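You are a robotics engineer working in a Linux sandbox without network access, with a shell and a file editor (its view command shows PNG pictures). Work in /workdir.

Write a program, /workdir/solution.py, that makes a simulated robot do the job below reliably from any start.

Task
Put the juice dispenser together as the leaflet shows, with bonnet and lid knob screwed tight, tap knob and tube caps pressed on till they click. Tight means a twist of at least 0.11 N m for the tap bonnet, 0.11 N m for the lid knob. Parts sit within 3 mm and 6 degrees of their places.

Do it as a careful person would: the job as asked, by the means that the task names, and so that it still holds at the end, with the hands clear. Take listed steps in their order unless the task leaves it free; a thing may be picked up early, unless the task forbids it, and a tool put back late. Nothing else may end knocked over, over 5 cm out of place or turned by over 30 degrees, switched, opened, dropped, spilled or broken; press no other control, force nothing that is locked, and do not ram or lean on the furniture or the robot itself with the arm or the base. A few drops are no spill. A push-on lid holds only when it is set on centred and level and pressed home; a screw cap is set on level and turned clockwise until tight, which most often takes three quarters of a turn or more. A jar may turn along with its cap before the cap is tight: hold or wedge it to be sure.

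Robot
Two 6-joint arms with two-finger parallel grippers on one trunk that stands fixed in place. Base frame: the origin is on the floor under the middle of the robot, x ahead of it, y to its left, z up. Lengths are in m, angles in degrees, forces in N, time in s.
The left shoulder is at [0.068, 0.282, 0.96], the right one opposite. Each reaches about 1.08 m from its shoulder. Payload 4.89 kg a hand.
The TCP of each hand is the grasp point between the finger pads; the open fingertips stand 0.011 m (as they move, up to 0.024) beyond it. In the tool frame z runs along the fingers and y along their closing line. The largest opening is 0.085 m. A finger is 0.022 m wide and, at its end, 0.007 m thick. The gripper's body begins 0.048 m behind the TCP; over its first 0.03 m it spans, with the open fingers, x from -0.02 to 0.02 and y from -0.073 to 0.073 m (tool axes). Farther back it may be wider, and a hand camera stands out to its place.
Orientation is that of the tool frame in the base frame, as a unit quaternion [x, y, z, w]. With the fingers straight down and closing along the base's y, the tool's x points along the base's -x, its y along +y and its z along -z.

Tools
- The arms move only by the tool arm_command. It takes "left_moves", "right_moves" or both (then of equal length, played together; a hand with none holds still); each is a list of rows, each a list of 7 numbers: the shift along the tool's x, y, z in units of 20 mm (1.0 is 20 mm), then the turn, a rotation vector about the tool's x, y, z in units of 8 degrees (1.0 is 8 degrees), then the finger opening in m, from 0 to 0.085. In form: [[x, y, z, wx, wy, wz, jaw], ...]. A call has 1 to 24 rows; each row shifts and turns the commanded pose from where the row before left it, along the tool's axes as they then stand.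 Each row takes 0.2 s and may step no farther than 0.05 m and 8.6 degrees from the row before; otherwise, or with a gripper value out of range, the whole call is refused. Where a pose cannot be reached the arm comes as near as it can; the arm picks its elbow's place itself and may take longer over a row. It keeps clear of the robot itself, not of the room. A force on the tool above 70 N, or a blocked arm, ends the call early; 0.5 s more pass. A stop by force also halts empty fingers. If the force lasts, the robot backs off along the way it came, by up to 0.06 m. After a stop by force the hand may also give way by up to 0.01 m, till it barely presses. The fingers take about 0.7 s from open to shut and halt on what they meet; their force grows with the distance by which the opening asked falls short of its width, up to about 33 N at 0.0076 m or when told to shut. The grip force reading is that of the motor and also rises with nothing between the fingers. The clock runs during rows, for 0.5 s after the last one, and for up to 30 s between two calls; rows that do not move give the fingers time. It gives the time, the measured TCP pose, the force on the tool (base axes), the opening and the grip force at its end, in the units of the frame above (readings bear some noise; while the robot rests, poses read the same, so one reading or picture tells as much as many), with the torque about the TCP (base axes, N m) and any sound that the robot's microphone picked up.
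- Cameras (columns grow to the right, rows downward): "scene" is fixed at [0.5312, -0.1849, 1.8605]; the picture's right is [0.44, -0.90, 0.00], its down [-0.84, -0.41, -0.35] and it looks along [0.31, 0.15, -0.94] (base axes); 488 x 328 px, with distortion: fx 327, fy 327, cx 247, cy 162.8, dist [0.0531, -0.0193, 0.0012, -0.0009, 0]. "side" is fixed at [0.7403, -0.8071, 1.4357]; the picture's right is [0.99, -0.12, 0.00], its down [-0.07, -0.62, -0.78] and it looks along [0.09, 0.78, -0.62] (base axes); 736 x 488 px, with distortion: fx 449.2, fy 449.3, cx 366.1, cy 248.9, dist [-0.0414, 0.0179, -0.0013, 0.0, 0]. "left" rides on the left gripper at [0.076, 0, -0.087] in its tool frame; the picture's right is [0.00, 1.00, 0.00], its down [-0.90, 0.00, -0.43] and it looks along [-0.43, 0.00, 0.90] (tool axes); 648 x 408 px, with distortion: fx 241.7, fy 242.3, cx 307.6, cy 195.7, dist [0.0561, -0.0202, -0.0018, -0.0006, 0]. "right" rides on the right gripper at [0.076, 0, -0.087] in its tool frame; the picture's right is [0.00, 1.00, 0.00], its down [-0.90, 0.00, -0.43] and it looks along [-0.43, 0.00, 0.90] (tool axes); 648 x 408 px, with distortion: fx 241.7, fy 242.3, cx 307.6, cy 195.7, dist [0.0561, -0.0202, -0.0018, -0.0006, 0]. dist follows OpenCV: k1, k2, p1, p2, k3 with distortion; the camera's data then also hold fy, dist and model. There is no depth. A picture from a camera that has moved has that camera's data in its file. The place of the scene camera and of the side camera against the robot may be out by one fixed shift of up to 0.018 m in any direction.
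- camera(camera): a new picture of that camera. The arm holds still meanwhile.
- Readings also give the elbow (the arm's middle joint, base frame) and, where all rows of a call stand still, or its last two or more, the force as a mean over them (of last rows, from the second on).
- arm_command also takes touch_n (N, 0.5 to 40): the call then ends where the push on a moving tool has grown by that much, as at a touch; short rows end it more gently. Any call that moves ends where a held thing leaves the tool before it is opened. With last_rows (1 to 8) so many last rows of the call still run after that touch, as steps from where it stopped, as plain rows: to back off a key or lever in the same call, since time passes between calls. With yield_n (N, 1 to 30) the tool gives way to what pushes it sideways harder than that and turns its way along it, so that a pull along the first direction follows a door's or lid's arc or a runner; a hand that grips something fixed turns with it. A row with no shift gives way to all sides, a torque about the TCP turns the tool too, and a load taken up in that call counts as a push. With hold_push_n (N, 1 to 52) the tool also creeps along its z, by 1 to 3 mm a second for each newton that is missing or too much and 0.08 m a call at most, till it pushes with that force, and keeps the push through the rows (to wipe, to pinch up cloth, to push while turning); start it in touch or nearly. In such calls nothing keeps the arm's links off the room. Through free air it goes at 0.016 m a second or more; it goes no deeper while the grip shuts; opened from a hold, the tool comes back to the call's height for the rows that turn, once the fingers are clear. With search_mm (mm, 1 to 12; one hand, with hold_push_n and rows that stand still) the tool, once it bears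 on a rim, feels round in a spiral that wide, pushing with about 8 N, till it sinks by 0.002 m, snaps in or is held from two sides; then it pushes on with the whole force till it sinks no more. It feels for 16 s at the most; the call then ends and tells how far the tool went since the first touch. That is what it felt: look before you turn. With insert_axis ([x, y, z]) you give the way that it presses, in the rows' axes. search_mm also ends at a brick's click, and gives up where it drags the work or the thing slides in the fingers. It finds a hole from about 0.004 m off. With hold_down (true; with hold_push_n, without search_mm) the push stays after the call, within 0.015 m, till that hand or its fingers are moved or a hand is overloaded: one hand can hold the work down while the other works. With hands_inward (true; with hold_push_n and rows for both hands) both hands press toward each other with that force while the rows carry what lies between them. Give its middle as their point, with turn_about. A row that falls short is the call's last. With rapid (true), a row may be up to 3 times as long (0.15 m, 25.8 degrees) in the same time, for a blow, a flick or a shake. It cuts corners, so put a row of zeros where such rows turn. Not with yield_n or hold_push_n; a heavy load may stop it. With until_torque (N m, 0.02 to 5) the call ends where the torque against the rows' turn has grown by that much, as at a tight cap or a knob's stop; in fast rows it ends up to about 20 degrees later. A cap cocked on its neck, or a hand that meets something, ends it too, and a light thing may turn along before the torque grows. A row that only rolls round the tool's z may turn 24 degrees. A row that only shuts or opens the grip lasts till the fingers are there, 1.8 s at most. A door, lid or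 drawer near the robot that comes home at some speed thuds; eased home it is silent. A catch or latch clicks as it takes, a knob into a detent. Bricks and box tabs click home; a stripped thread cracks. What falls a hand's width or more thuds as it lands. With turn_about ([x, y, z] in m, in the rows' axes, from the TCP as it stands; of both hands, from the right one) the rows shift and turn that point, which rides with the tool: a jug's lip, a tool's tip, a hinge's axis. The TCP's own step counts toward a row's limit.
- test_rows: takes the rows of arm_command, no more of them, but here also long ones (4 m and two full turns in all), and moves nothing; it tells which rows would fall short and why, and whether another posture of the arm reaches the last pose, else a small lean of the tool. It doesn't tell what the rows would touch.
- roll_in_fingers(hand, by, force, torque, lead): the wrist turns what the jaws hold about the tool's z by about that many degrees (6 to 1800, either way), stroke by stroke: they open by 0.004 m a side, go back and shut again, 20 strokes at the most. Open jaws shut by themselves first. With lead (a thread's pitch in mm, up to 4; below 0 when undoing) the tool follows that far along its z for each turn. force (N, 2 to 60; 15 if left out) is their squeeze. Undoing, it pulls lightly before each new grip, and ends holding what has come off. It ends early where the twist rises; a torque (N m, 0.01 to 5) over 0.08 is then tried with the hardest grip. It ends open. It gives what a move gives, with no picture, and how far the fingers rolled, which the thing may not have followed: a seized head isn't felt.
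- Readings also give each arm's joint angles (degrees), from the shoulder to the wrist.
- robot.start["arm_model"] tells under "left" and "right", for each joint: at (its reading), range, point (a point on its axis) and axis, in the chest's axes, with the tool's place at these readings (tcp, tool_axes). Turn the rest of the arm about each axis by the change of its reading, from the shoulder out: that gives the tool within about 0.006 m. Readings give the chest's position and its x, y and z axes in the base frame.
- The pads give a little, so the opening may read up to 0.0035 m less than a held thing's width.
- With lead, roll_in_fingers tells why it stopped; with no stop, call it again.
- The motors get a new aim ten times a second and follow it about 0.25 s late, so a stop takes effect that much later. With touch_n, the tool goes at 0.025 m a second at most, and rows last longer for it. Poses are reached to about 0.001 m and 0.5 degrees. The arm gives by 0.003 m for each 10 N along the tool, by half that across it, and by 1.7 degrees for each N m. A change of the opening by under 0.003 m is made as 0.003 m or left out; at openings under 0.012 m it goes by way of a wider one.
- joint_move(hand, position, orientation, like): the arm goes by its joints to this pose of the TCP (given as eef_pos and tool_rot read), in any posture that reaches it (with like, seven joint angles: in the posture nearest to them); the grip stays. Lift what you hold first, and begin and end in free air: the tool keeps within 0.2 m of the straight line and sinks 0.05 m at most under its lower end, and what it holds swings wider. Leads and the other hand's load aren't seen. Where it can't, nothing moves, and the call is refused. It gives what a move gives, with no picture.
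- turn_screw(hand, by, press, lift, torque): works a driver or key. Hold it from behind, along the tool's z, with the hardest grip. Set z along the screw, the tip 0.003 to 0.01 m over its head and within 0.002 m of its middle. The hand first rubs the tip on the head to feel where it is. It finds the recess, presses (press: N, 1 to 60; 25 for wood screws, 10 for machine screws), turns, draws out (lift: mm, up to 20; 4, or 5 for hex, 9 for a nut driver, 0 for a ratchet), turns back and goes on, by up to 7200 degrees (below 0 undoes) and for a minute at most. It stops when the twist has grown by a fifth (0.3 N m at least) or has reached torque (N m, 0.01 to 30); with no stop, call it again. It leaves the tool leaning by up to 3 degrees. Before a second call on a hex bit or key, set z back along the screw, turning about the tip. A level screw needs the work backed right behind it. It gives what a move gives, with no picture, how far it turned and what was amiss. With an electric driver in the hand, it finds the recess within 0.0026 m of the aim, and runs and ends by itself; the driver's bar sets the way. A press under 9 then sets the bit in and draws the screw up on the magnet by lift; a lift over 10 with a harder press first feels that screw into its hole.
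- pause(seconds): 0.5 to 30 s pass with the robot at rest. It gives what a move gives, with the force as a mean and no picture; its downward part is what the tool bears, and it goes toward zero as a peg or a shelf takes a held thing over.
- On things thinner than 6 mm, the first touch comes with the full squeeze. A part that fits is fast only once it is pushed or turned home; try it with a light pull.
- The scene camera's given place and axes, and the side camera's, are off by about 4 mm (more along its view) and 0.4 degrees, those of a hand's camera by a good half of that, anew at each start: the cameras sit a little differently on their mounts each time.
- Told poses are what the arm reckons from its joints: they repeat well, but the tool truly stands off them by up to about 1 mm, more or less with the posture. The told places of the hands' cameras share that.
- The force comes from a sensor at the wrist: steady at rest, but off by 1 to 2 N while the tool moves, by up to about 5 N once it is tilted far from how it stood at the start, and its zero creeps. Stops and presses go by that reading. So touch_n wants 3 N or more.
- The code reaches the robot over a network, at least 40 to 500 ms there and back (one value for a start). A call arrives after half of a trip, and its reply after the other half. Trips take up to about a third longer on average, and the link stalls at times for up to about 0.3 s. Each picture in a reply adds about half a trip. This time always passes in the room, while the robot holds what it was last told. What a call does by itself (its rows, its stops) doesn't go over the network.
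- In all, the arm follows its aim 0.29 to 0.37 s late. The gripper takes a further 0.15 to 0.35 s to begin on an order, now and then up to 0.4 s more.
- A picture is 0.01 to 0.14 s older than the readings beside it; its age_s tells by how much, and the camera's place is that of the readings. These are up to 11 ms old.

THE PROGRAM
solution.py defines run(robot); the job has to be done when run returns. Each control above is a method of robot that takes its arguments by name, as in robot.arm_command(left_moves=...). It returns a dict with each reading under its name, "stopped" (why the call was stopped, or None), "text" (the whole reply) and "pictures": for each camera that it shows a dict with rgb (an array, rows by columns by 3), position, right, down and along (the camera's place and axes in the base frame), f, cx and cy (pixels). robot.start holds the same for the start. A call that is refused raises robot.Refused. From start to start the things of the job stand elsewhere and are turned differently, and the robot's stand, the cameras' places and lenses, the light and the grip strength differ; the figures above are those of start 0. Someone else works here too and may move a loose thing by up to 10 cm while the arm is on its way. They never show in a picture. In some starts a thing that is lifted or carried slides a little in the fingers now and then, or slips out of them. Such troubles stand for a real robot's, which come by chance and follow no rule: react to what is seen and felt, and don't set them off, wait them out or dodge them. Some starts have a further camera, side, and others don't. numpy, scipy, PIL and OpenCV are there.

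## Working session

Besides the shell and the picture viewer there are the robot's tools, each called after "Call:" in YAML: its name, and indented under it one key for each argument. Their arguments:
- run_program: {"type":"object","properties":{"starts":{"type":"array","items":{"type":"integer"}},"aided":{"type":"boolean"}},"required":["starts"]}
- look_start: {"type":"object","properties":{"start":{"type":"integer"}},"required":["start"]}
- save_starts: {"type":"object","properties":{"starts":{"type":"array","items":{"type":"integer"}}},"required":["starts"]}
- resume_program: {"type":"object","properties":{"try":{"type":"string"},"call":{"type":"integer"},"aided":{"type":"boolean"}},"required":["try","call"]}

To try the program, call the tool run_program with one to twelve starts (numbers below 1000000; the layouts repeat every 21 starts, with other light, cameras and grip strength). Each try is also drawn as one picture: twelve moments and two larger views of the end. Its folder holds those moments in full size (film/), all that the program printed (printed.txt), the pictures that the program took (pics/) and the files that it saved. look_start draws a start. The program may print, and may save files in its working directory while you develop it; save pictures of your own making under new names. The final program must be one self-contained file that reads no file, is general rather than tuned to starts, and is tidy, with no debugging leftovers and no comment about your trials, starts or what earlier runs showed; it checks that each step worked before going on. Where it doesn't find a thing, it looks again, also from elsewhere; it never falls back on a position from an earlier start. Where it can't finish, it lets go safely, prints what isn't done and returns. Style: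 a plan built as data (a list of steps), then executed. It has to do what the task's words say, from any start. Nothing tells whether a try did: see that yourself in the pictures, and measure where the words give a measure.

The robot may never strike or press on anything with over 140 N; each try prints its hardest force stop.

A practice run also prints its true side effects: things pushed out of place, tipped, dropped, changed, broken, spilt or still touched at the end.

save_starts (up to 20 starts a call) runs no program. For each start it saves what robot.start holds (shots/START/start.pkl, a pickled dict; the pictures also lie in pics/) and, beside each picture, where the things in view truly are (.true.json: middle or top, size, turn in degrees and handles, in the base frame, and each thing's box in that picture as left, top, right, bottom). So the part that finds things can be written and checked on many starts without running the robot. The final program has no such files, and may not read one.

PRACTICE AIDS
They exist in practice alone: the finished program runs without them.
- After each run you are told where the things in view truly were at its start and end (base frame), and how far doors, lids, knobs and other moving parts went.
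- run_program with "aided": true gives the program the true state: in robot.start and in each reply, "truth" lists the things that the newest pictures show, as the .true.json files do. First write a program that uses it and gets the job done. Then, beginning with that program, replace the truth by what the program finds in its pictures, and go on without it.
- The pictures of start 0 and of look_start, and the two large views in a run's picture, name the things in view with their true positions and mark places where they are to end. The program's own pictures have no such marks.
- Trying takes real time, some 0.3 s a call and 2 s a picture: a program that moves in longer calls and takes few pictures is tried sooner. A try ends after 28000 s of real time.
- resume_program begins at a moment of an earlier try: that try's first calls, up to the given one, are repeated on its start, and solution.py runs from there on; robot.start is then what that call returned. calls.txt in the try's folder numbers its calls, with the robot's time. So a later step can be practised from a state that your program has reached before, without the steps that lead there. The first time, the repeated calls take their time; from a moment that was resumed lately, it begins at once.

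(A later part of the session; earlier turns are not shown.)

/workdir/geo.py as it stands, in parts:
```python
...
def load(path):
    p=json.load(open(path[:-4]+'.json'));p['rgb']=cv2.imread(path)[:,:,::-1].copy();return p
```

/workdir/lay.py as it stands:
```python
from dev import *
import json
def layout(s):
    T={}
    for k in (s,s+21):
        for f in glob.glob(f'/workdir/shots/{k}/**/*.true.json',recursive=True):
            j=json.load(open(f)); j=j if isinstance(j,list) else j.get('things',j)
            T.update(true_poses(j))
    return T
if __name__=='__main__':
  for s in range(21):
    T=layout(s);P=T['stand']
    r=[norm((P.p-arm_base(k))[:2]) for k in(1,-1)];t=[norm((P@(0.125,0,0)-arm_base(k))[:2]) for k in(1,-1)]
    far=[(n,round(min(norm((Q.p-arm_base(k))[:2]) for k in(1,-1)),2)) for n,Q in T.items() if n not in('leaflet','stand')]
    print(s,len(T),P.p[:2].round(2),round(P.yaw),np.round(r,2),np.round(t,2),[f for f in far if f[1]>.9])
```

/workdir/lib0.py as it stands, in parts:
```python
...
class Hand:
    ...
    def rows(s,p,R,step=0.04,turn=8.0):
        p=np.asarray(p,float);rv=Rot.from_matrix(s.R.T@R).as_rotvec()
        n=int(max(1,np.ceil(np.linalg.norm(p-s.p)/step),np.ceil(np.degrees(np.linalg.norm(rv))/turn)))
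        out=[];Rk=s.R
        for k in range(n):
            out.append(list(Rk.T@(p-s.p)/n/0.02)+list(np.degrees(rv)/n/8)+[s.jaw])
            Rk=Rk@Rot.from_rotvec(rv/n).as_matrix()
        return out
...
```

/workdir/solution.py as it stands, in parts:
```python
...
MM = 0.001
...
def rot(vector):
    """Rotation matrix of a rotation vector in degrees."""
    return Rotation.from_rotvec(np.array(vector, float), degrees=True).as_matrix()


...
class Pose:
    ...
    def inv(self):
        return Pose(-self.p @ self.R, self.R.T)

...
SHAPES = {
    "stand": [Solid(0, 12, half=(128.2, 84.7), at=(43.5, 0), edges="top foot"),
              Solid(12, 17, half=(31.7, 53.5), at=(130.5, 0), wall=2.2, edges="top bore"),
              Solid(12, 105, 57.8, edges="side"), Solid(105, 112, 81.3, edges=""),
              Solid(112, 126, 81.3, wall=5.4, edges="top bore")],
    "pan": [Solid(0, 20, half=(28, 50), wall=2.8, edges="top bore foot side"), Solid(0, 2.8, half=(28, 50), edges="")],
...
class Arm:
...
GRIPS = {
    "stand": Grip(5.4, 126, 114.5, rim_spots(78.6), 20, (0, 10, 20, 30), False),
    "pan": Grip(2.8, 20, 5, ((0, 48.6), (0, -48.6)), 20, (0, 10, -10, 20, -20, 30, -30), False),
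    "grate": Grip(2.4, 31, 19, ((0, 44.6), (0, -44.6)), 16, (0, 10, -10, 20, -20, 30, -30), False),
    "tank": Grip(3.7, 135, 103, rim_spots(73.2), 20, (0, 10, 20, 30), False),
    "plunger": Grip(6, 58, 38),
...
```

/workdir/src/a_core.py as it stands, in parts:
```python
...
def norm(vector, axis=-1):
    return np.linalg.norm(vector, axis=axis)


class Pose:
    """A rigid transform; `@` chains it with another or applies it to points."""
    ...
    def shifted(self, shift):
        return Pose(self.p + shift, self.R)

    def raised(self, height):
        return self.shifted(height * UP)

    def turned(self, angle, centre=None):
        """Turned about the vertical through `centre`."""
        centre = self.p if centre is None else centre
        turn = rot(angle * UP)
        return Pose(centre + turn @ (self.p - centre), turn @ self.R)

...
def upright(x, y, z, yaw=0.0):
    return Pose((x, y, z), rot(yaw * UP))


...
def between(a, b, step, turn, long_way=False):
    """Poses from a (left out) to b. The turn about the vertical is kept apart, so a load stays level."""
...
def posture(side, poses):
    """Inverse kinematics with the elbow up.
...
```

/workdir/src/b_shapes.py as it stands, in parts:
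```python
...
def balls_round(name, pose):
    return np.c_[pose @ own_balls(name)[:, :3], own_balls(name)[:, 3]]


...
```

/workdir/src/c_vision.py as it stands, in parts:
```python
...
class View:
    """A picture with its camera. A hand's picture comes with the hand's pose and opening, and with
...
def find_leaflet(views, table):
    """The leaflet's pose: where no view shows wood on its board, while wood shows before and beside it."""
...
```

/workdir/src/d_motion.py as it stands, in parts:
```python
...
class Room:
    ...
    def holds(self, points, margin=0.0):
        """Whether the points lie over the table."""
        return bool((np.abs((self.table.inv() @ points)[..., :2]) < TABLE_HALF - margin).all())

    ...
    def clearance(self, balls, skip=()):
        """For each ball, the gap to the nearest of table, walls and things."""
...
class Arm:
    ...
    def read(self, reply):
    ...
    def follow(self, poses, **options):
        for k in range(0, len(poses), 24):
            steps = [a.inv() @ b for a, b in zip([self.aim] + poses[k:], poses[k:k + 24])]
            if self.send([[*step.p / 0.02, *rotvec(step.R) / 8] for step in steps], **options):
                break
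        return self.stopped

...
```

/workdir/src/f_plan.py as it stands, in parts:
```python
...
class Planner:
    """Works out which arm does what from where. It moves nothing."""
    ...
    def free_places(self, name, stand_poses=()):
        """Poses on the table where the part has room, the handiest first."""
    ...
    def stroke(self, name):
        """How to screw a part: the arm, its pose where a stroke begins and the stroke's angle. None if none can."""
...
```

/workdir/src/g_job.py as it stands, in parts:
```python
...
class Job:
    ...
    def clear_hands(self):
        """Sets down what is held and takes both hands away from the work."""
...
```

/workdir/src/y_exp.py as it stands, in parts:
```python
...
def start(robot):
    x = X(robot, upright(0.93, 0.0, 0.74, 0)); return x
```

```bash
            raise Trouble(f"no hand can turn the {name}")
        arm, start, angle = stroke
        arm.set_jaw(grip.opening)
        arm.travel(start.turned(-angle / 2).raised(0.05))
        self.check_seat(arm, name, SEATS[name].loose + 2)
        start = start.shifted((self.room.things[name].p - start.p) * (1, 1, 0))
        arm.line(start.raised(0.04))
        if arm.feel(start, 5):
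            raise Trouble(f"the fingers met something at the {name}")
        snug = tight = False
        for _ in range(int(2000 / angle)):
            arm.line(start)
            idle = arm.torque[2]
            arm.set_jaw(0.0)
            if abs(arm.width / MM - grip.width) > 4:
                raise Trouble(f"the fingers did not get hold of the {name}")
            if snug:
                for _ in range(int(min(angle, 36) / 2)):
                    arm.send([(0, 0, 0, 0, 0, 2 / 8), STILL], hold_push_n=step.push)
                    tight = arm.torque[2] - idle > TIGHT
                    if tight:
                        break
                snug = False
            else:
                count = int(np.ceil(angle / 8))
                rows = [STILL] * 3 + [(0, 0, 0, 0, 0, angle / count / 8)] * count
                snug = bool(arm.send(rows, hold_push_n=step.push, until_torque=SNUG))
            arm.send([(0, 0, -0.015 * step.push, 0, 0, 0)])
            arm.set_jaw(grip.opening)
            if tight:
                break
        self.let_go(arm, name)
        if not tight:
            raise Trouble(f"the {name} does not get tight")
        self.room.move(name, self.planner.seat(name))
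        self.check_seat(arm, name)

    def press(self, step):
        name = step.part
        if name in self.clicked:
            return
        way = self.planner.pressing(step)
        if not way:
            raise Trouble(f"no hand can press the {name}")
        arm, tool, grasp = way
        if step.steady:
            self.take(arm.other, step.steady, grasp)
            arm.other.send([STILL] * 10, hold_push_n=20, hold_down=True, insert_axis=(-UP @ arm.other.aim.R).tolist())
            arm.other.station = arm.other.pose
        arm.set_jaw(0.0)
        arm.travel(tool.raised(0.035))
        self.check_seat(arm, name, SEATS[name].loose + 2)
        tool = tool.shifted((self.room.things[name].p - tool.p) * (1, 1, 0))
        arm.line(tool.raised(0.01))
        clicks, idle = arm.clicks, arm.force[2]
        if not arm.feel(tool.raised(-0.008), 4):
            raise Trouble(f"the fingertips did not meet the {name}")
        for _ in range(16):
            if arm.clicks > clicks or arm.force[2] - idle > HARDEST_PRESS:
                break
            arm.send([(0, 0, 0.1, 0, 0, 0)])
        arm.send([(0, 0, -1, 0, 0, 0)])
        arm.line(tool.raised(0.035))
        if arm.clicks == clicks:
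            raise Trouble(f"the {name} did not click")
        self.clicked.add(name)
        self.check_seat(arm, name)
        if step.steady:
            arm.park()
            arm.other.station = arm.other.home
            arm.other.send([(*(0.3 * UP @ arm.other.aim.R), 0, 0, 0)])
            self.let_go(arm.other, step.steady)

    def straighten(self, step):
        """Turns the tank back to the middle of the play that it has in the stand's notch."""
        name = step.part
        for _ in range(4):
            seat = self.planner.seat(name)
            holds = self.planner.holds(name, seat)
            holds = {key: (cost - 100 * (grasp.pose @ (0.076, 0, 0))[0], grasp) for key, (cost, grasp) in holds.items()}
            carry = self.planner.carry(holds, holds, seat)
            arm = carry.arm
            arm.set_jaw(GRIPS[name].opening)
            arm.travel((seat @ carry.take).raised(GRIPS[name].standoff))
            self.check_seat(arm, name)
            turn = wrap(self.planner.seat(name).yaw - self.room.things[name].yaw)
            if abs(turn) < 0.8:
                return
            self.take(arm, name, carry.take)
            arm.line(arm.aim.turned(turn, self.room.things[name].p), 0.001)
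            self.let_go(arm, name)
            self.room.move(name, self.room.things[name].turned(turn))

    # ---- seeing it through

    def clear_hands(self):
        """Sets down what is held and takes both hands away from the work."""
        for arm in sorted(self.arms, key=lambda arm: arm.station is not arm.home):
            arm.station = arm.home
            if arm.load and arm.width < 0.001:
                arm.load = None
            if arm.load:
                grasp = min(grasps(arm.load), key=lambda g: norm(rotvec((arm.in_hand @ g.pose).R)) + norm(arm.in_hand @ g.pose.p) / MM)
                carry = self.planner.carry_aside(arm.load, {(arm, grasp.kind): (0.0, grasp)})
                arm.in_hand = arm.in_hand @ carry.take @ carry.put.inv()
                self.put_down(arm, carry.goal)
            elif arm.jaw == 0 and arm.width > 0.001:
                arm.set_jaw(min(arm.width + 0.014, OPEN))
                arm.line(arm.within_reach(arm.aim, arm.aim.p[2] + 0.04))
            arm.park()

    def work(self):
        lost = True
        while self.todo:
            step = self.todo[0]
            for attempt in range(ATTEMPTS):
                try:
                    if lost:
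                        if self.surveys:
                            self.clear_hands()
                        self.survey()
                    lost = False
                    getattr(self, step.action)(step)
                    break
                except (Trouble, self.robot.Refused) as trouble:
                    print(f"Trying to {step}: {trouble}")
                    lost = True
            else:
                return
            self.todo.pop(0)


def run(robot):
    job = Job(robot)
    job.work()
    try:
        job.clear_hands()
    except (Trouble, robot.Refused) as trouble:
        print(f"Taking the hands away: {trouble}")
    print("Not done: " + ", ".join(map(str, job.todo)) if job.todo else "The dispenser is put together.")
E
python3 - <<'E'
s=open('/workdir/src/c_vision.py').read()
s=s.replace('''    def project(self, points):''','''    def from_hand(self):
        """The same view in the hand's frame."""
        view = copy(self)
        view.pose, view.tool = self.tool.inv() @ self.pose, Pose()
        return view

    def project(self, points):''')
open('/workdir/src/c_vision.py','w').write(s)
s=open('/workdir/src/a_core.py').read()
s=s.replace("from dataclasses","from copy import copy\nfrom dataclasses")
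open('/workdir/src/a_core.py','w').write(s)
E
head -c 1500 runs/023_start23/calls.txt; python3 -c "
import pickle;L=pickle.load(open('v/asm23.pkl','rb'));print(L[-2]['truth'])"
```

```text
1 1.7 s arm_command
2 4.2 s arm_command
3 4.5 s camera
4 7.0 s arm_command
5 7.4 s camera
6 9.1 s arm_command
7 9.4 s camera
8 11.1 s arm_command
9 11.4 s camera
10 13.1 s arm_command
11 13.5 s camera
12 15.6 s arm_command
13 17.9 s arm_command
14 18.2 s camera
15 19.9 s arm_command
16 20.3 s camera
17 22.0 s arm_command
18 22.3 s camera
19 24.0 s arm_command
20 24.3 s camera
21 26.4 s arm_command
22 28.4 s arm_command
23 31.6 s arm_command
24 31.9 s camera
25 33.2 s arm_command
26 35.1 s arm_command
27 36.8 s arm_command
28 38.1 s arm_command
29 39.9 s arm_command
30 41.4 s arm_command
31 41.7 s camera
32 43.0 s arm_command
33 44.8 s arm_command
34 45.9 s arm_command
35 46.2 s camera
36 47.7 s arm_command
37 48.8 s arm_command
38 49.1 s camera
39 50.6 s arm_command
40 52.1 s arm_command
41 53.2 s arm_command
42 54.4 s arm_command
43 56.3 s arm_command
44 58.0 s arm_command
45 60.0 s arm_command
46 60.3 s camera
47 62.1 s arm_command
48 64.8 s arm_command
49 65.1 s camera
50 66.4 s arm_command
51 68.1 s arm_command
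52 69.7 s arm_command
53 71.0 s arm_command
54 72.7 s arm_command
55 74.2 s arm_command
56 74.5 s camera
57 77.6 s arm_command
58 78.0 s camera
59 79.5 s arm_command
60 80.6 s arm_command
61 80.9 s camera
62 82.2 s arm_command
63 84.7 s arm_command
64 86.2 s arm_command
65 88.1 s arm_command
66 88.5 s camera
67 92.7 s arm_command
68 94.5 s arm_command
69 97.4 s arm_command
70 97.7 s camera
71 99.0 s arm_command
72 101.5 s arm_command
73 103.0 s arm_command
74 104.4[{'name': 'juice dispenser stand', 'centre': [0.774, 0.222, 0.803], 'size': [0.17, 0.257, 0.126], 'yaw': -74.0, 'tilt': 0, 'foot_top_z': [0.74, 0.866]}, {'name': 'drip pan', 'centre': [0.691, 0.198, 0.762], 'size': [0.1, 0.056, 0.02], 'yaw': 106.0, 'tilt': 0, 'foot_top_z': [0.752, 0.772]}, {'name': 'drip grate', 'centre': [0.69, 0.198, 0.771], 'size': [0.093, 0.049, 0.031], 'yaw': -74.0, 'tilt': 0, 'foot_top_z': [0.756, 0.787]}, {'name': 'juice tank', 'centre': [0.784, 0.226, 0.919], 'size': [0.15, 0.215, 0.135], 'yaw': -74.0, 'tilt': 0, 'foot_top_z': [0.852, 0.987]}, {'name': 'tap plunger', 'centre': [0.696, 0.201, 0.897], 'size': [0.02, 0.02, 0.058], 'yaw': -61.0, 'tilt': 0, 'foot_top_z': [0.868, 0.926]}, {'name': 'ice tube', 'centre': [0.806, 0.268, 0.912], 'size': [0.04, 0.04, 0.112], 'yaw': 76.0, 'tilt': 0, 'foot_top_z': [0.856, 0.968]}, {'name': 'fruit infuser', 'centre': [0.825, 0.201, 0.912], 'size': [0.032, 0.032, 0.112], 'yaw': 121.0, 'tilt': 0, 'foot_top_z': [0.856, 0.968]}, {'name': 'tank lid', 'centre': [0.815, 0.235, 0.998], 'size': [0.154, 0.154, 0.038], 'yaw': -146.0, 'tilt': 0, 'foot_top_z': [0.979, 1.017]}, {'name': 'tap bonnet', 'centre': [0.696, 0.201, 0.894], 'size': [0.04, 0.04, 0.016], 'yaw': 167.0, 'tilt': 0, 'foot_top_z': [0.886, 0.902]}, {'name': 'tap knob', 'centre': [0.696, 0.201, 0.929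], 'size': [0.025, 0.025, 0.026], 'yaw': -104.0, 'tilt': 0, 'foot_top_z': [0.916, 0.942]}, {'name': 'ice tube cap', 'centre': [0.806, 0.268, 0.967], 'size': [0.047, 0.047, 0.015], 'yaw': 150.0, 'tilt': 0, 'foot_top_z': [0.959, 0.974]}, {'name': 'fruit infuser cap', 'centre': [0.825, 0.201, 0.967], 'size': [0.039, 0.039, 0.015], 'yaw': 1.0, 'tilt': 0, 'foot_top_z': [0.959, 0.974]}, {'name': 'lid knob', 'centre': [0.815, 0.235, 1.02], 'size': [0.034, 0.034, 0.029], 'yaw': -142.0, 'tilt': 0, 'foot_top_z': [1.005, 1.034]}]
```

```bash
cd /workdir && cat > mock.py <<'E'
from lay import *
import multiprocessing as mp, traceback
TB=pickle.load(open('v/tables.pkl','rb'))
class Refused(Exception): pass
class Bot:
    Refused=Refused
    def __init__(s,k): s.start=pickle.load(open(f'shots/{k}/start.pkl','rb'))
def send(s,rows,**o):
    for r in rows:
        assert norm(np.array(r[:3]))*.02<=.05 and norm(np.array(r[3:]))*8<=8.6,r
        s.aim=s.aim@Pose(0.02*np.array(r[:3]),rot(8*np.array(r[3:])))
        if posture(s.side,[s.aim])[0][0]<-0.001: OUT.append('SHORT')
    assert len(rows)<=24
    s.pose=s.aim;s.stopped='t' if 'until_torque' in o else None;s.torque=np.array([0,0,1.0*('hold_push_n' in o)])
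    if rows[0]==(0,0,0.1,0,0,0): s.clicks+=1
    if s.load: s.room.things[s.load]=s.pose@s.in_hand
    s.width=s.jaw or GRIPS[CUR[0]].width*MM
    return s.stopped
def feel(s,goal,force):
    s.follow(between(s.aim,goal.raised(.006) if force<5 else goal,.02,8));return force<5
Arm.send=send;Arm.feel=feel;Arm.look=Arm.picture=lambda s:None
Job.spot=Job.spot_load=Job.spot_host=Job.check_seat=lambda *a:0
CUR=['stand'];OUT=[]
t0=Job.take;s0=Job.screw;p0=Job.pick;si=Planner.site;pr=Planner.pressing
def take(s,a,n,g): CUR[0]=n;return t0(s,a,n,g)
def screw(s,st): CUR[0]=st.part;OUT.append('scr%d'%s.planner.stroke(st.part)[2]);return s0(s,st)
def pick(s,n,c): OUT.append('%s%s:%s%.0f/%.0f'%('' if c.goal.p[2]>.745 else '*',n[:1]+n[-3:],c.arm.name[0].upper(),c.cost,180-c.put.tilt));return p0(s,n,c)
def site(s,st): w,m=si(s,st);OUT.append('site%s%s'%((w[-1].p-w[0].p)[:2].round(2),m));return w,m
Job.take=take;Job.screw=screw;Job.pick=pick;Planner.site=site
def full_layout(k):
    return pickle.load(open('v/layouts.pkl','rb'))[k]
def one(k):
    del OUT[:];t=time.time();job=Job(Bot(k%21));T=layout(k%21);tb=Pose(*TB[k%21])
    if len(T)<14: OUT.append('missing %s'%[n for n in SHAPES if n not in T])
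    T.setdefault('leaflet',tb@upright(.1,-.3,0.005)@Pose(R=rot((0,-56,0))))
    job.room.table=tb;job.room.things=T
    rng=np.random.default_rng(k)
    if k>=21:
        G=upright(*tb.p)@upright(*rng.uniform(-.03,.03,2),0,rng.uniform(-5,5))@upright(*tb.p).inv();job.room.table=G@tb
        for n in T: T[n]=G@T[n]
    for n in SEARCH_ORDER:
        if n not in T: T[n]=next(job.planner.free_places(n))
        for _ in range(20*(k>=21)):
            P=T[n].shifted((*rng.uniform(-.06,.06,2),0)).turned(rng.uniform(-1,1)*(25 if n=='stand' else 180));b=balls_round(n,P)
            if job.room.clearance(b,('table',n)).min()>.025 and job.room.holds(b[:,:3],.02): T[n]=P;break
    try:
        while job.todo: st=job.todo[0];getattr(job,st.action)(st);job.todo.pop(0)
        for a in job.arms: a.width=a.jaw
        job.clear_hands()
    except Trouble as e: OUT.append('FAIL %s: %s'%(st,e))
    except Exception: OUT.append(traceback.format_exc())
    return '%d %.0fs '%(k,time.time()-t)+' '.join(OUT)
if __name__=='__main__':
  cv2.setNumThreads(1)
  with mp.Pool(2) as p:
    for o in p.imap(one,eval(sys.argv[1])): print(o,flush=True)
E
export OMP_NUM_THREADS=1; timeout 570 python3 mock.py "range(4)"
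```

```text
0 0s missing ['leaflet'] FAIL position the stand: there is no place where both arms can work on the stand
1 9s missing ['leaflet'] site[-0.04  0.03]['infuser'] *iser:R0/0 site[0. 0.][] ppan:R7/0 gate:R5/0 tank:R0/0 pger:R5/10 bnet:R10/0 scr45 tnob:R2/0 iube:R6/10 iser:R5/10 icap:L13/20 icap:L12/10 llid:R0/0 lnob:R1/0 scr120
2 10s missing ['leaflet'] site[-0.05 -0.09]['pan', 'lid'] *ppan:R4/0 *llid:R0/0 site[0. 0.][] ppan:R6/0 gate:R4/0 tank:L0/0 pger:L2/0 bnet:L8/0 scr87 tnob:L2/0 iube:L6/10 iser:L5/10 icap:L10/0 icap:L10/0 llid:R5/20 lnob:R6/20 scr120
3 9s missing ['leaflet'] site[-0.05 -0.03][] site[0. 0.][] ppan:R6/0 gate:R4/0 tank:L0/0 pger:L2/0 bnet:L8/0 scr87 tnob:L2/0 iube:L6/10 iser:L6/20 icap:L10/0 icap:L10/0 llid:R5/20 lnob:L6/20 scr120
```

```bash
cd /workdir && cat > t5.py <<'E'
from lay import *
TB=pickle.load(open('v/tables.pkl','rb'));out={}
for s in range(40):
    S=pickle.load(open(f'shots/{s}/start.pkl','rb'))
    V=[View(p) for c,p in S['pictures'].items() if c in('side','scene')]
    tb=Pose(*TB[s]);P=find_leaflet(V,tb);Q=tb.inv()@P;out[s]=(P.p,P.R)
    print(s%21,Q.p[:2].round(2),round(Q.yaw),end=' | ')
pickle.dump(out,open('v/leaflets.pkl','wb'))
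E
python3 t5.py; python3 - <<'E'
from lay import *
TB=pickle.load(open('v/tables.pkl','rb'))
for s in range(21):
    T=layout(s);tb=Pose(*TB[s]).inv();print(s,(tb@T['stand']).p[:2].round(2),round((tb@T['stand']).yaw),len(T),end=' | ')
E
```

```text
0 [ 0.1  -0.17] 0 | 1 [ 0.04 -0.34] 0 | 2 [ 0.06 -0.34] 4 | 3 [ 0.04 -0.32] -2 | 4 [ 0.08 -0.34] 2 | 5 [ 0.09 -0.34] 8 | 6 [ 0.08 -0.33] 4 | 7 [ 0.07 -0.33] 2 | 8 [ 0.1 -0.2] -6 | 9 [ 0.11 -0.21] 4 | 10 [ 0.09 -0.23] -10 | 11 [ 0.06 -0.32] -2 | 12 [ 0.11 -0.17] 0 | 13 [ 0.1  -0.18] 2 | 14 [ 0.14 -0.25] 0 | 15 [ 0.02 -0.34] 2 | 16 [ 0.08 -0.32] 4 | 17 [ 0.07 -0.28] 2 | 18 [ 0.07 -0.22] 4 | 19 [ 0.1  -0.17] -6 | 20 [ 0.07 -0.35] 6 | 0 [ 0.11 -0.19] 0 | 1 [ 0.04 -0.33] -2 | 2 [ 0.07 -0.35] 2 | 3 [ 0.04 -0.32] -2 | 4 [ 0.08 -0.33] 0 | 5 [ 0.07 -0.34] 6 | 6 [ 0.06 -0.33] 4 | 7 [ 0.09 -0.32] 0 | 8 [ 0.11 -0.2 ] -10 | 9 [ 0.1  -0.22] 4 | 10 [ 0.1  -0.23] -12 | 11 [ 0.07 -0.32] 0 | 12 [ 0.09 -0.18] 0 | 13 [ 0.08 -0.2 ] 0 | 14 [ 0.13 -0.25] -2 | 15 [ 0.02 -0.35] 6 | 16 [ 0.08 -0.32] 4 | 17 [ 0.07 -0.28] 4 | 18 [ 0.06 -0.2 ] 0 | 0 [-0.08  0.03] 178 13 | 1 [-0.15 -0.02] 0 13 | 2 [-0.09 -0.01] -175 13 | 3 [-0.09 -0.  ] -172 13 | 4 [-0.05  0.03] 1 13 | 5 [-0.08  0.01] 177 13 | 6 [-0.09 -0.02] -178 13 | 7 [-0.07  0.02] 174 13 | 8 [-0.05  0.02] 177 13 | 9 [-0.1  -0.01] 177 13 | 10 [-0.05  0.03] -176 13 | 11 [-0.1   0.01] -180 13 | 12 [-0.03  0.  ] -178 13 | 13 [-0.15  0.01] -4 13 | 14 [-0.15  0.02] -10 13 | 15 [-0.11 -0.  ] 168 13 | 16 [-0.05 -0.  ] 178 13 | 17 [-0.14 -0.03] -180 13 | 18 [-0.09  0.02] -175 13 | 19 [-0.08 -0.03] 175 13 | 20 [-0.05 -0.01] 173 13 | 
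```

```bash
cd /workdir && python3 - <<'E'
s=open('mock.py').read()
s=s.replace("    if len(T)<14: OUT.append('missing %s'%[n for n in SHAPES if n not in T])\n","").replace("tb@upright(.1,-.3,0.005)@Pose(R=rot((0,-56,0)))","Pose(*pickle.load(open('v/leaflets.pkl','rb'))[k%21])")
s=s.replace("def full_layout(k):\n    return pickle.load(open('v/layouts.pkl','rb'))[k]\n","""if os.environ.get('WHY'):
    for nm in('holds','stroke','pressing'):
        def w(s,*a,f=getattr(Planner,nm),nm=nm):
            r=f(s,*a)
            if not r: OUT.append('no-%s(%s@%s)'%(nm,a[0],s.room.things['stand'].p[:2].round(2)))
            return r
        setattr(Planner,nm,w)
""")
open('mock.py','w').write(s)
E
export OMP_NUM_THREADS=1; WHY=1 timeout 570 python3 mock.py "range(21)" | cut -c1-330
```

```text
0 0s FAIL position the stand: there is no place where both arms can work on the stand
1 7s site[-0.04  0.03]['infuser'] *iser:R0/0 site[0. 0.][] ppan:R7/0 gate:R5/0 tank:R0/0 pger:R5/10 bnet:R10/0 scr45 tnob:R2/0 iube:R6/10 iser:R5/10 icap:L13/20 icap:L12/10 llid:R0/0 lnob:R1/0 scr120
2 9s site[-0.05 -0.09]['pan', 'lid'] *ppan:R4/0 *llid:R0/0 site[0. 0.][] ppan:R6/0 gate:R4/0 tank:L0/0 pger:L2/0 bnet:L8/0 scr87 tnob:L2/0 iube:L6/10 iser:L5/10 icap:L10/0 icap:L10/0 llid:R5/20 lnob:R6/20 scr120
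3 7s site[-0.05 -0.03][] site[0. 0.][] ppan:R6/0 gate:R4/0 tank:L0/0 pger:L2/0 bnet:L8/0 scr87 tnob:L2/0 iube:L6/10 iser:L6/20 icap:L10/0 icap:L10/0 llid:R5/20 lnob:L6/20 scr120
4 6s site[-0.18  0.06]['pan', 'tank', 'bonnet'] *ppan:R4/0 *tank:L0/0 *bnet:R10/0 site[0. 0.][] ppan:R9/10 gate:R7/10 tank:L0/0 pger:L2/0 bnet:L12/20 FAIL place the bonnet: the left arm finds no free way
5 10s site[-0.04 -0.03]['plunger', 'lid'] *pger:L0/0 *llid:R0/0 site[0. 0.][] ppan:L6/0 gate:R5/0 tank:L0/0 pger:L2/0 bnet:L8/0 scr87 tnob:L2/0 iube:L6/10 iser:L5/10 icap:L10/0 icap:L10/0 llid:R5/20 lnob:R6/20 scr120
6 11s site[-0.04  0.  ][] site[0. 0.][] ppan:R6/0 gate:R4/0 tank:L0/0 pger:L11/40 bnet:L8/0 scr84 tnob:L2/0 *iube:R19/30 iube:R6/10 *iser:L12/0 iser:R6/0 icap:L13/10 icap:R11/10 llid:R0/0 lnob:R1/0 scr120
7 9s site[-0.05  0.  ]['tap knob'] *tnob:R2/0 site[0. 0.][] ppan:R6/0 gate:R5/0 tank:L0/0 pger:L2/0 bnet:L8/0 scr84 tnob:R2/0 *iube:L12/0 iube:R6/10 *iser:L17/20 iser:R6/0 icap:R10/0 icap:R13/20 llid:R0/0 lnob:R1/0 scr120
8 9s site[-0.08 -0.13]['pan', 'plunger', 'lid'] *ppan:R4/0 *pger:L0/0 *llid:L3/10 site[0. 0.][] ppan:R6/0 gate:L4/0 tank:L1/0 pger:L2/0 bnet:L8/0 scr87 tnob:L2/0 iube:L6/10 iser:L5/10 icap:L10/0 icap:L10/0 llid:L0/0 lnob:R6/20 scr120
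9 9s site[-0.07 -0.03]['lid'] *llid:R0/0 site[0. 0.][] ppan:R6/0 gate:R4/0 tank:L0/0 pger:L2/0 bnet:L8/0 scr87 tnob:L14/40 *iube:L17/20 iube:R6/10 *iser:L12/0 iser:R6/0 icap:L16/30 icap:L13/20 llid:R0/0 lnob:R1/0 scr120
10 10s site[-0.08 -0.01][] site[0. 0.][] ppan:R6/0 gate:R4/0 tank:L0/0 pger:L2/0 bnet:L8/0 scr87 tnob:L2/0 *iube:L12/0 iube:R6/10 *iser:L17/20 iser:R6/0 icap:R10/0 icap:R10/0 llid:R0/0 lnob:R1/0 scr120
11 9s site[-0.02  0.02]['tap knob'] *tnob:L2/0 site[0. 0.][] ppan:R6/0 gate:L4/0 tank:L0/0 pger:L11/40 bnet:L8/0 scr87 tnob:R2/0 iube:L8/10 iser:L5/10 icap:L10/0 icap:L10/0 llid:R5/20 lnob:R6/20 scr120
12 9s site[-0.1  -0.03]['ice cap'] *icap:R10/0 site[0. 0.][] ppan:R6/0 gate:R5/0 tank:L0/0 pger:L2/0 bnet:L8/0 scr87 tnob:L2/0 iube:L8/10 iser:L5/10 icap:L10/0 icap:L10/0 llid:R5/20 lnob:R6/20 scr120
13 10s site[-0.08  0.03]['infuser', 'tap knob'] *iser:L0/0 *tnob:R2/0 site[0. 0.][] ppan:L7/0 gate:R5/0 tank:L0/0 pger:R4/10 bnet:L9/0 scr51 tnob:L2/0 iube:L6/10 iser:L5/10 icap:L10/0 icap:L10/0 llid:R0/0 lnob:R1/0 scr120
14 10s site[-0.08  0.04]['bonnet', 'tap knob'] *bnet:L10/0 *tnob:R2/0 site[0. 0.][] ppan:R7/0 gate:R5/0 tank:L1/0 pger:R4/10 bnet:L9/0 scr42 tnob:R4/10 iube:L7/20 iser:L5/10 icap:L10/0 icap:L10/0 llid:R3/10 lnob:R1/0 scr120
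15 13s site[-0.04  0.07]['infuser cap'] *icap:L10/0 site[0. 0.][] ppan:R6/0 gate:R5/0 tank:L5/20 pger:R2/0 bnet:L8/0 scr87 tnob:L2/0 *iube:L26/50 iube:L7/0 iser:L5/10 icap:L10/0 icap:L10/0 llid:R5/20 lnob:R6/20 scr120
16 11s site[-0.1   0.08]['bonnet', 'ice cap'] *bnet:R10/0 *icap:L10/0 site[0. 0.][] ppan:R6/0 gate:R5/0 *tank:L13/20 tank:R1/0 pger:R2/0 bnet:L8/0 scr87 tnob:R2/0 *iube:L12/0 iube:R6/10 iser:R5/10 icap:L17/20 icap:R13/20 llid:R0/0 lnob:R1/0 scr120
17 6s site[-0.01  0.04][] site[0. 0.][] ppan:R6/0 gate:R4/0 tank:L1/0 pger:R12/40 FAIL place the plunger: the right arm finds no free way
18 11s site[-0.05 -0.03]['pan'] *ppan:R4/0 site[0. 0.][] ppan:R6/0 gate:R5/0 tank:L0/0 pger:L2/0 bnet:L8/0 scr87 tnob:L3/0 *iube:L22/40 iube:R6/10 *iser:L13/0 iser:R6/0 icap:L12/10 icap:L13/20 llid:R0/0 lnob:R1/0 scr120
19 8s site[-0.04  0.  ]['lid knob'] *lnob:L2/0 site[0. 0.][] ppan:L6/0 gate:R4/0 tank:L1/0 pger:L2/0 bnet:L8/0 scr87 tnob:L2/0 iube:R6/10 *iser:L12/0 iser:R6/0 icap:L15/20 icap:L13/20 llid:R0/0 lnob:R4/10 scr120
20 9s site[-0.09  0.01]['plunger', 'bonnet'] *pger:L0/0 *bnet:R10/0 site[0. 0.][] ppan:R6/0 gate:R4/0 tank:L6/20 pger:L2/0 bnet:L8/0 scr87 tnob:L2/0 *iube:L12/0 iube:R6/10 *iser:L12/0 iser:R6/0 icap:L15/20 icap:R12/10 llid:R0/0 lnob:R1/0 scr120
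```

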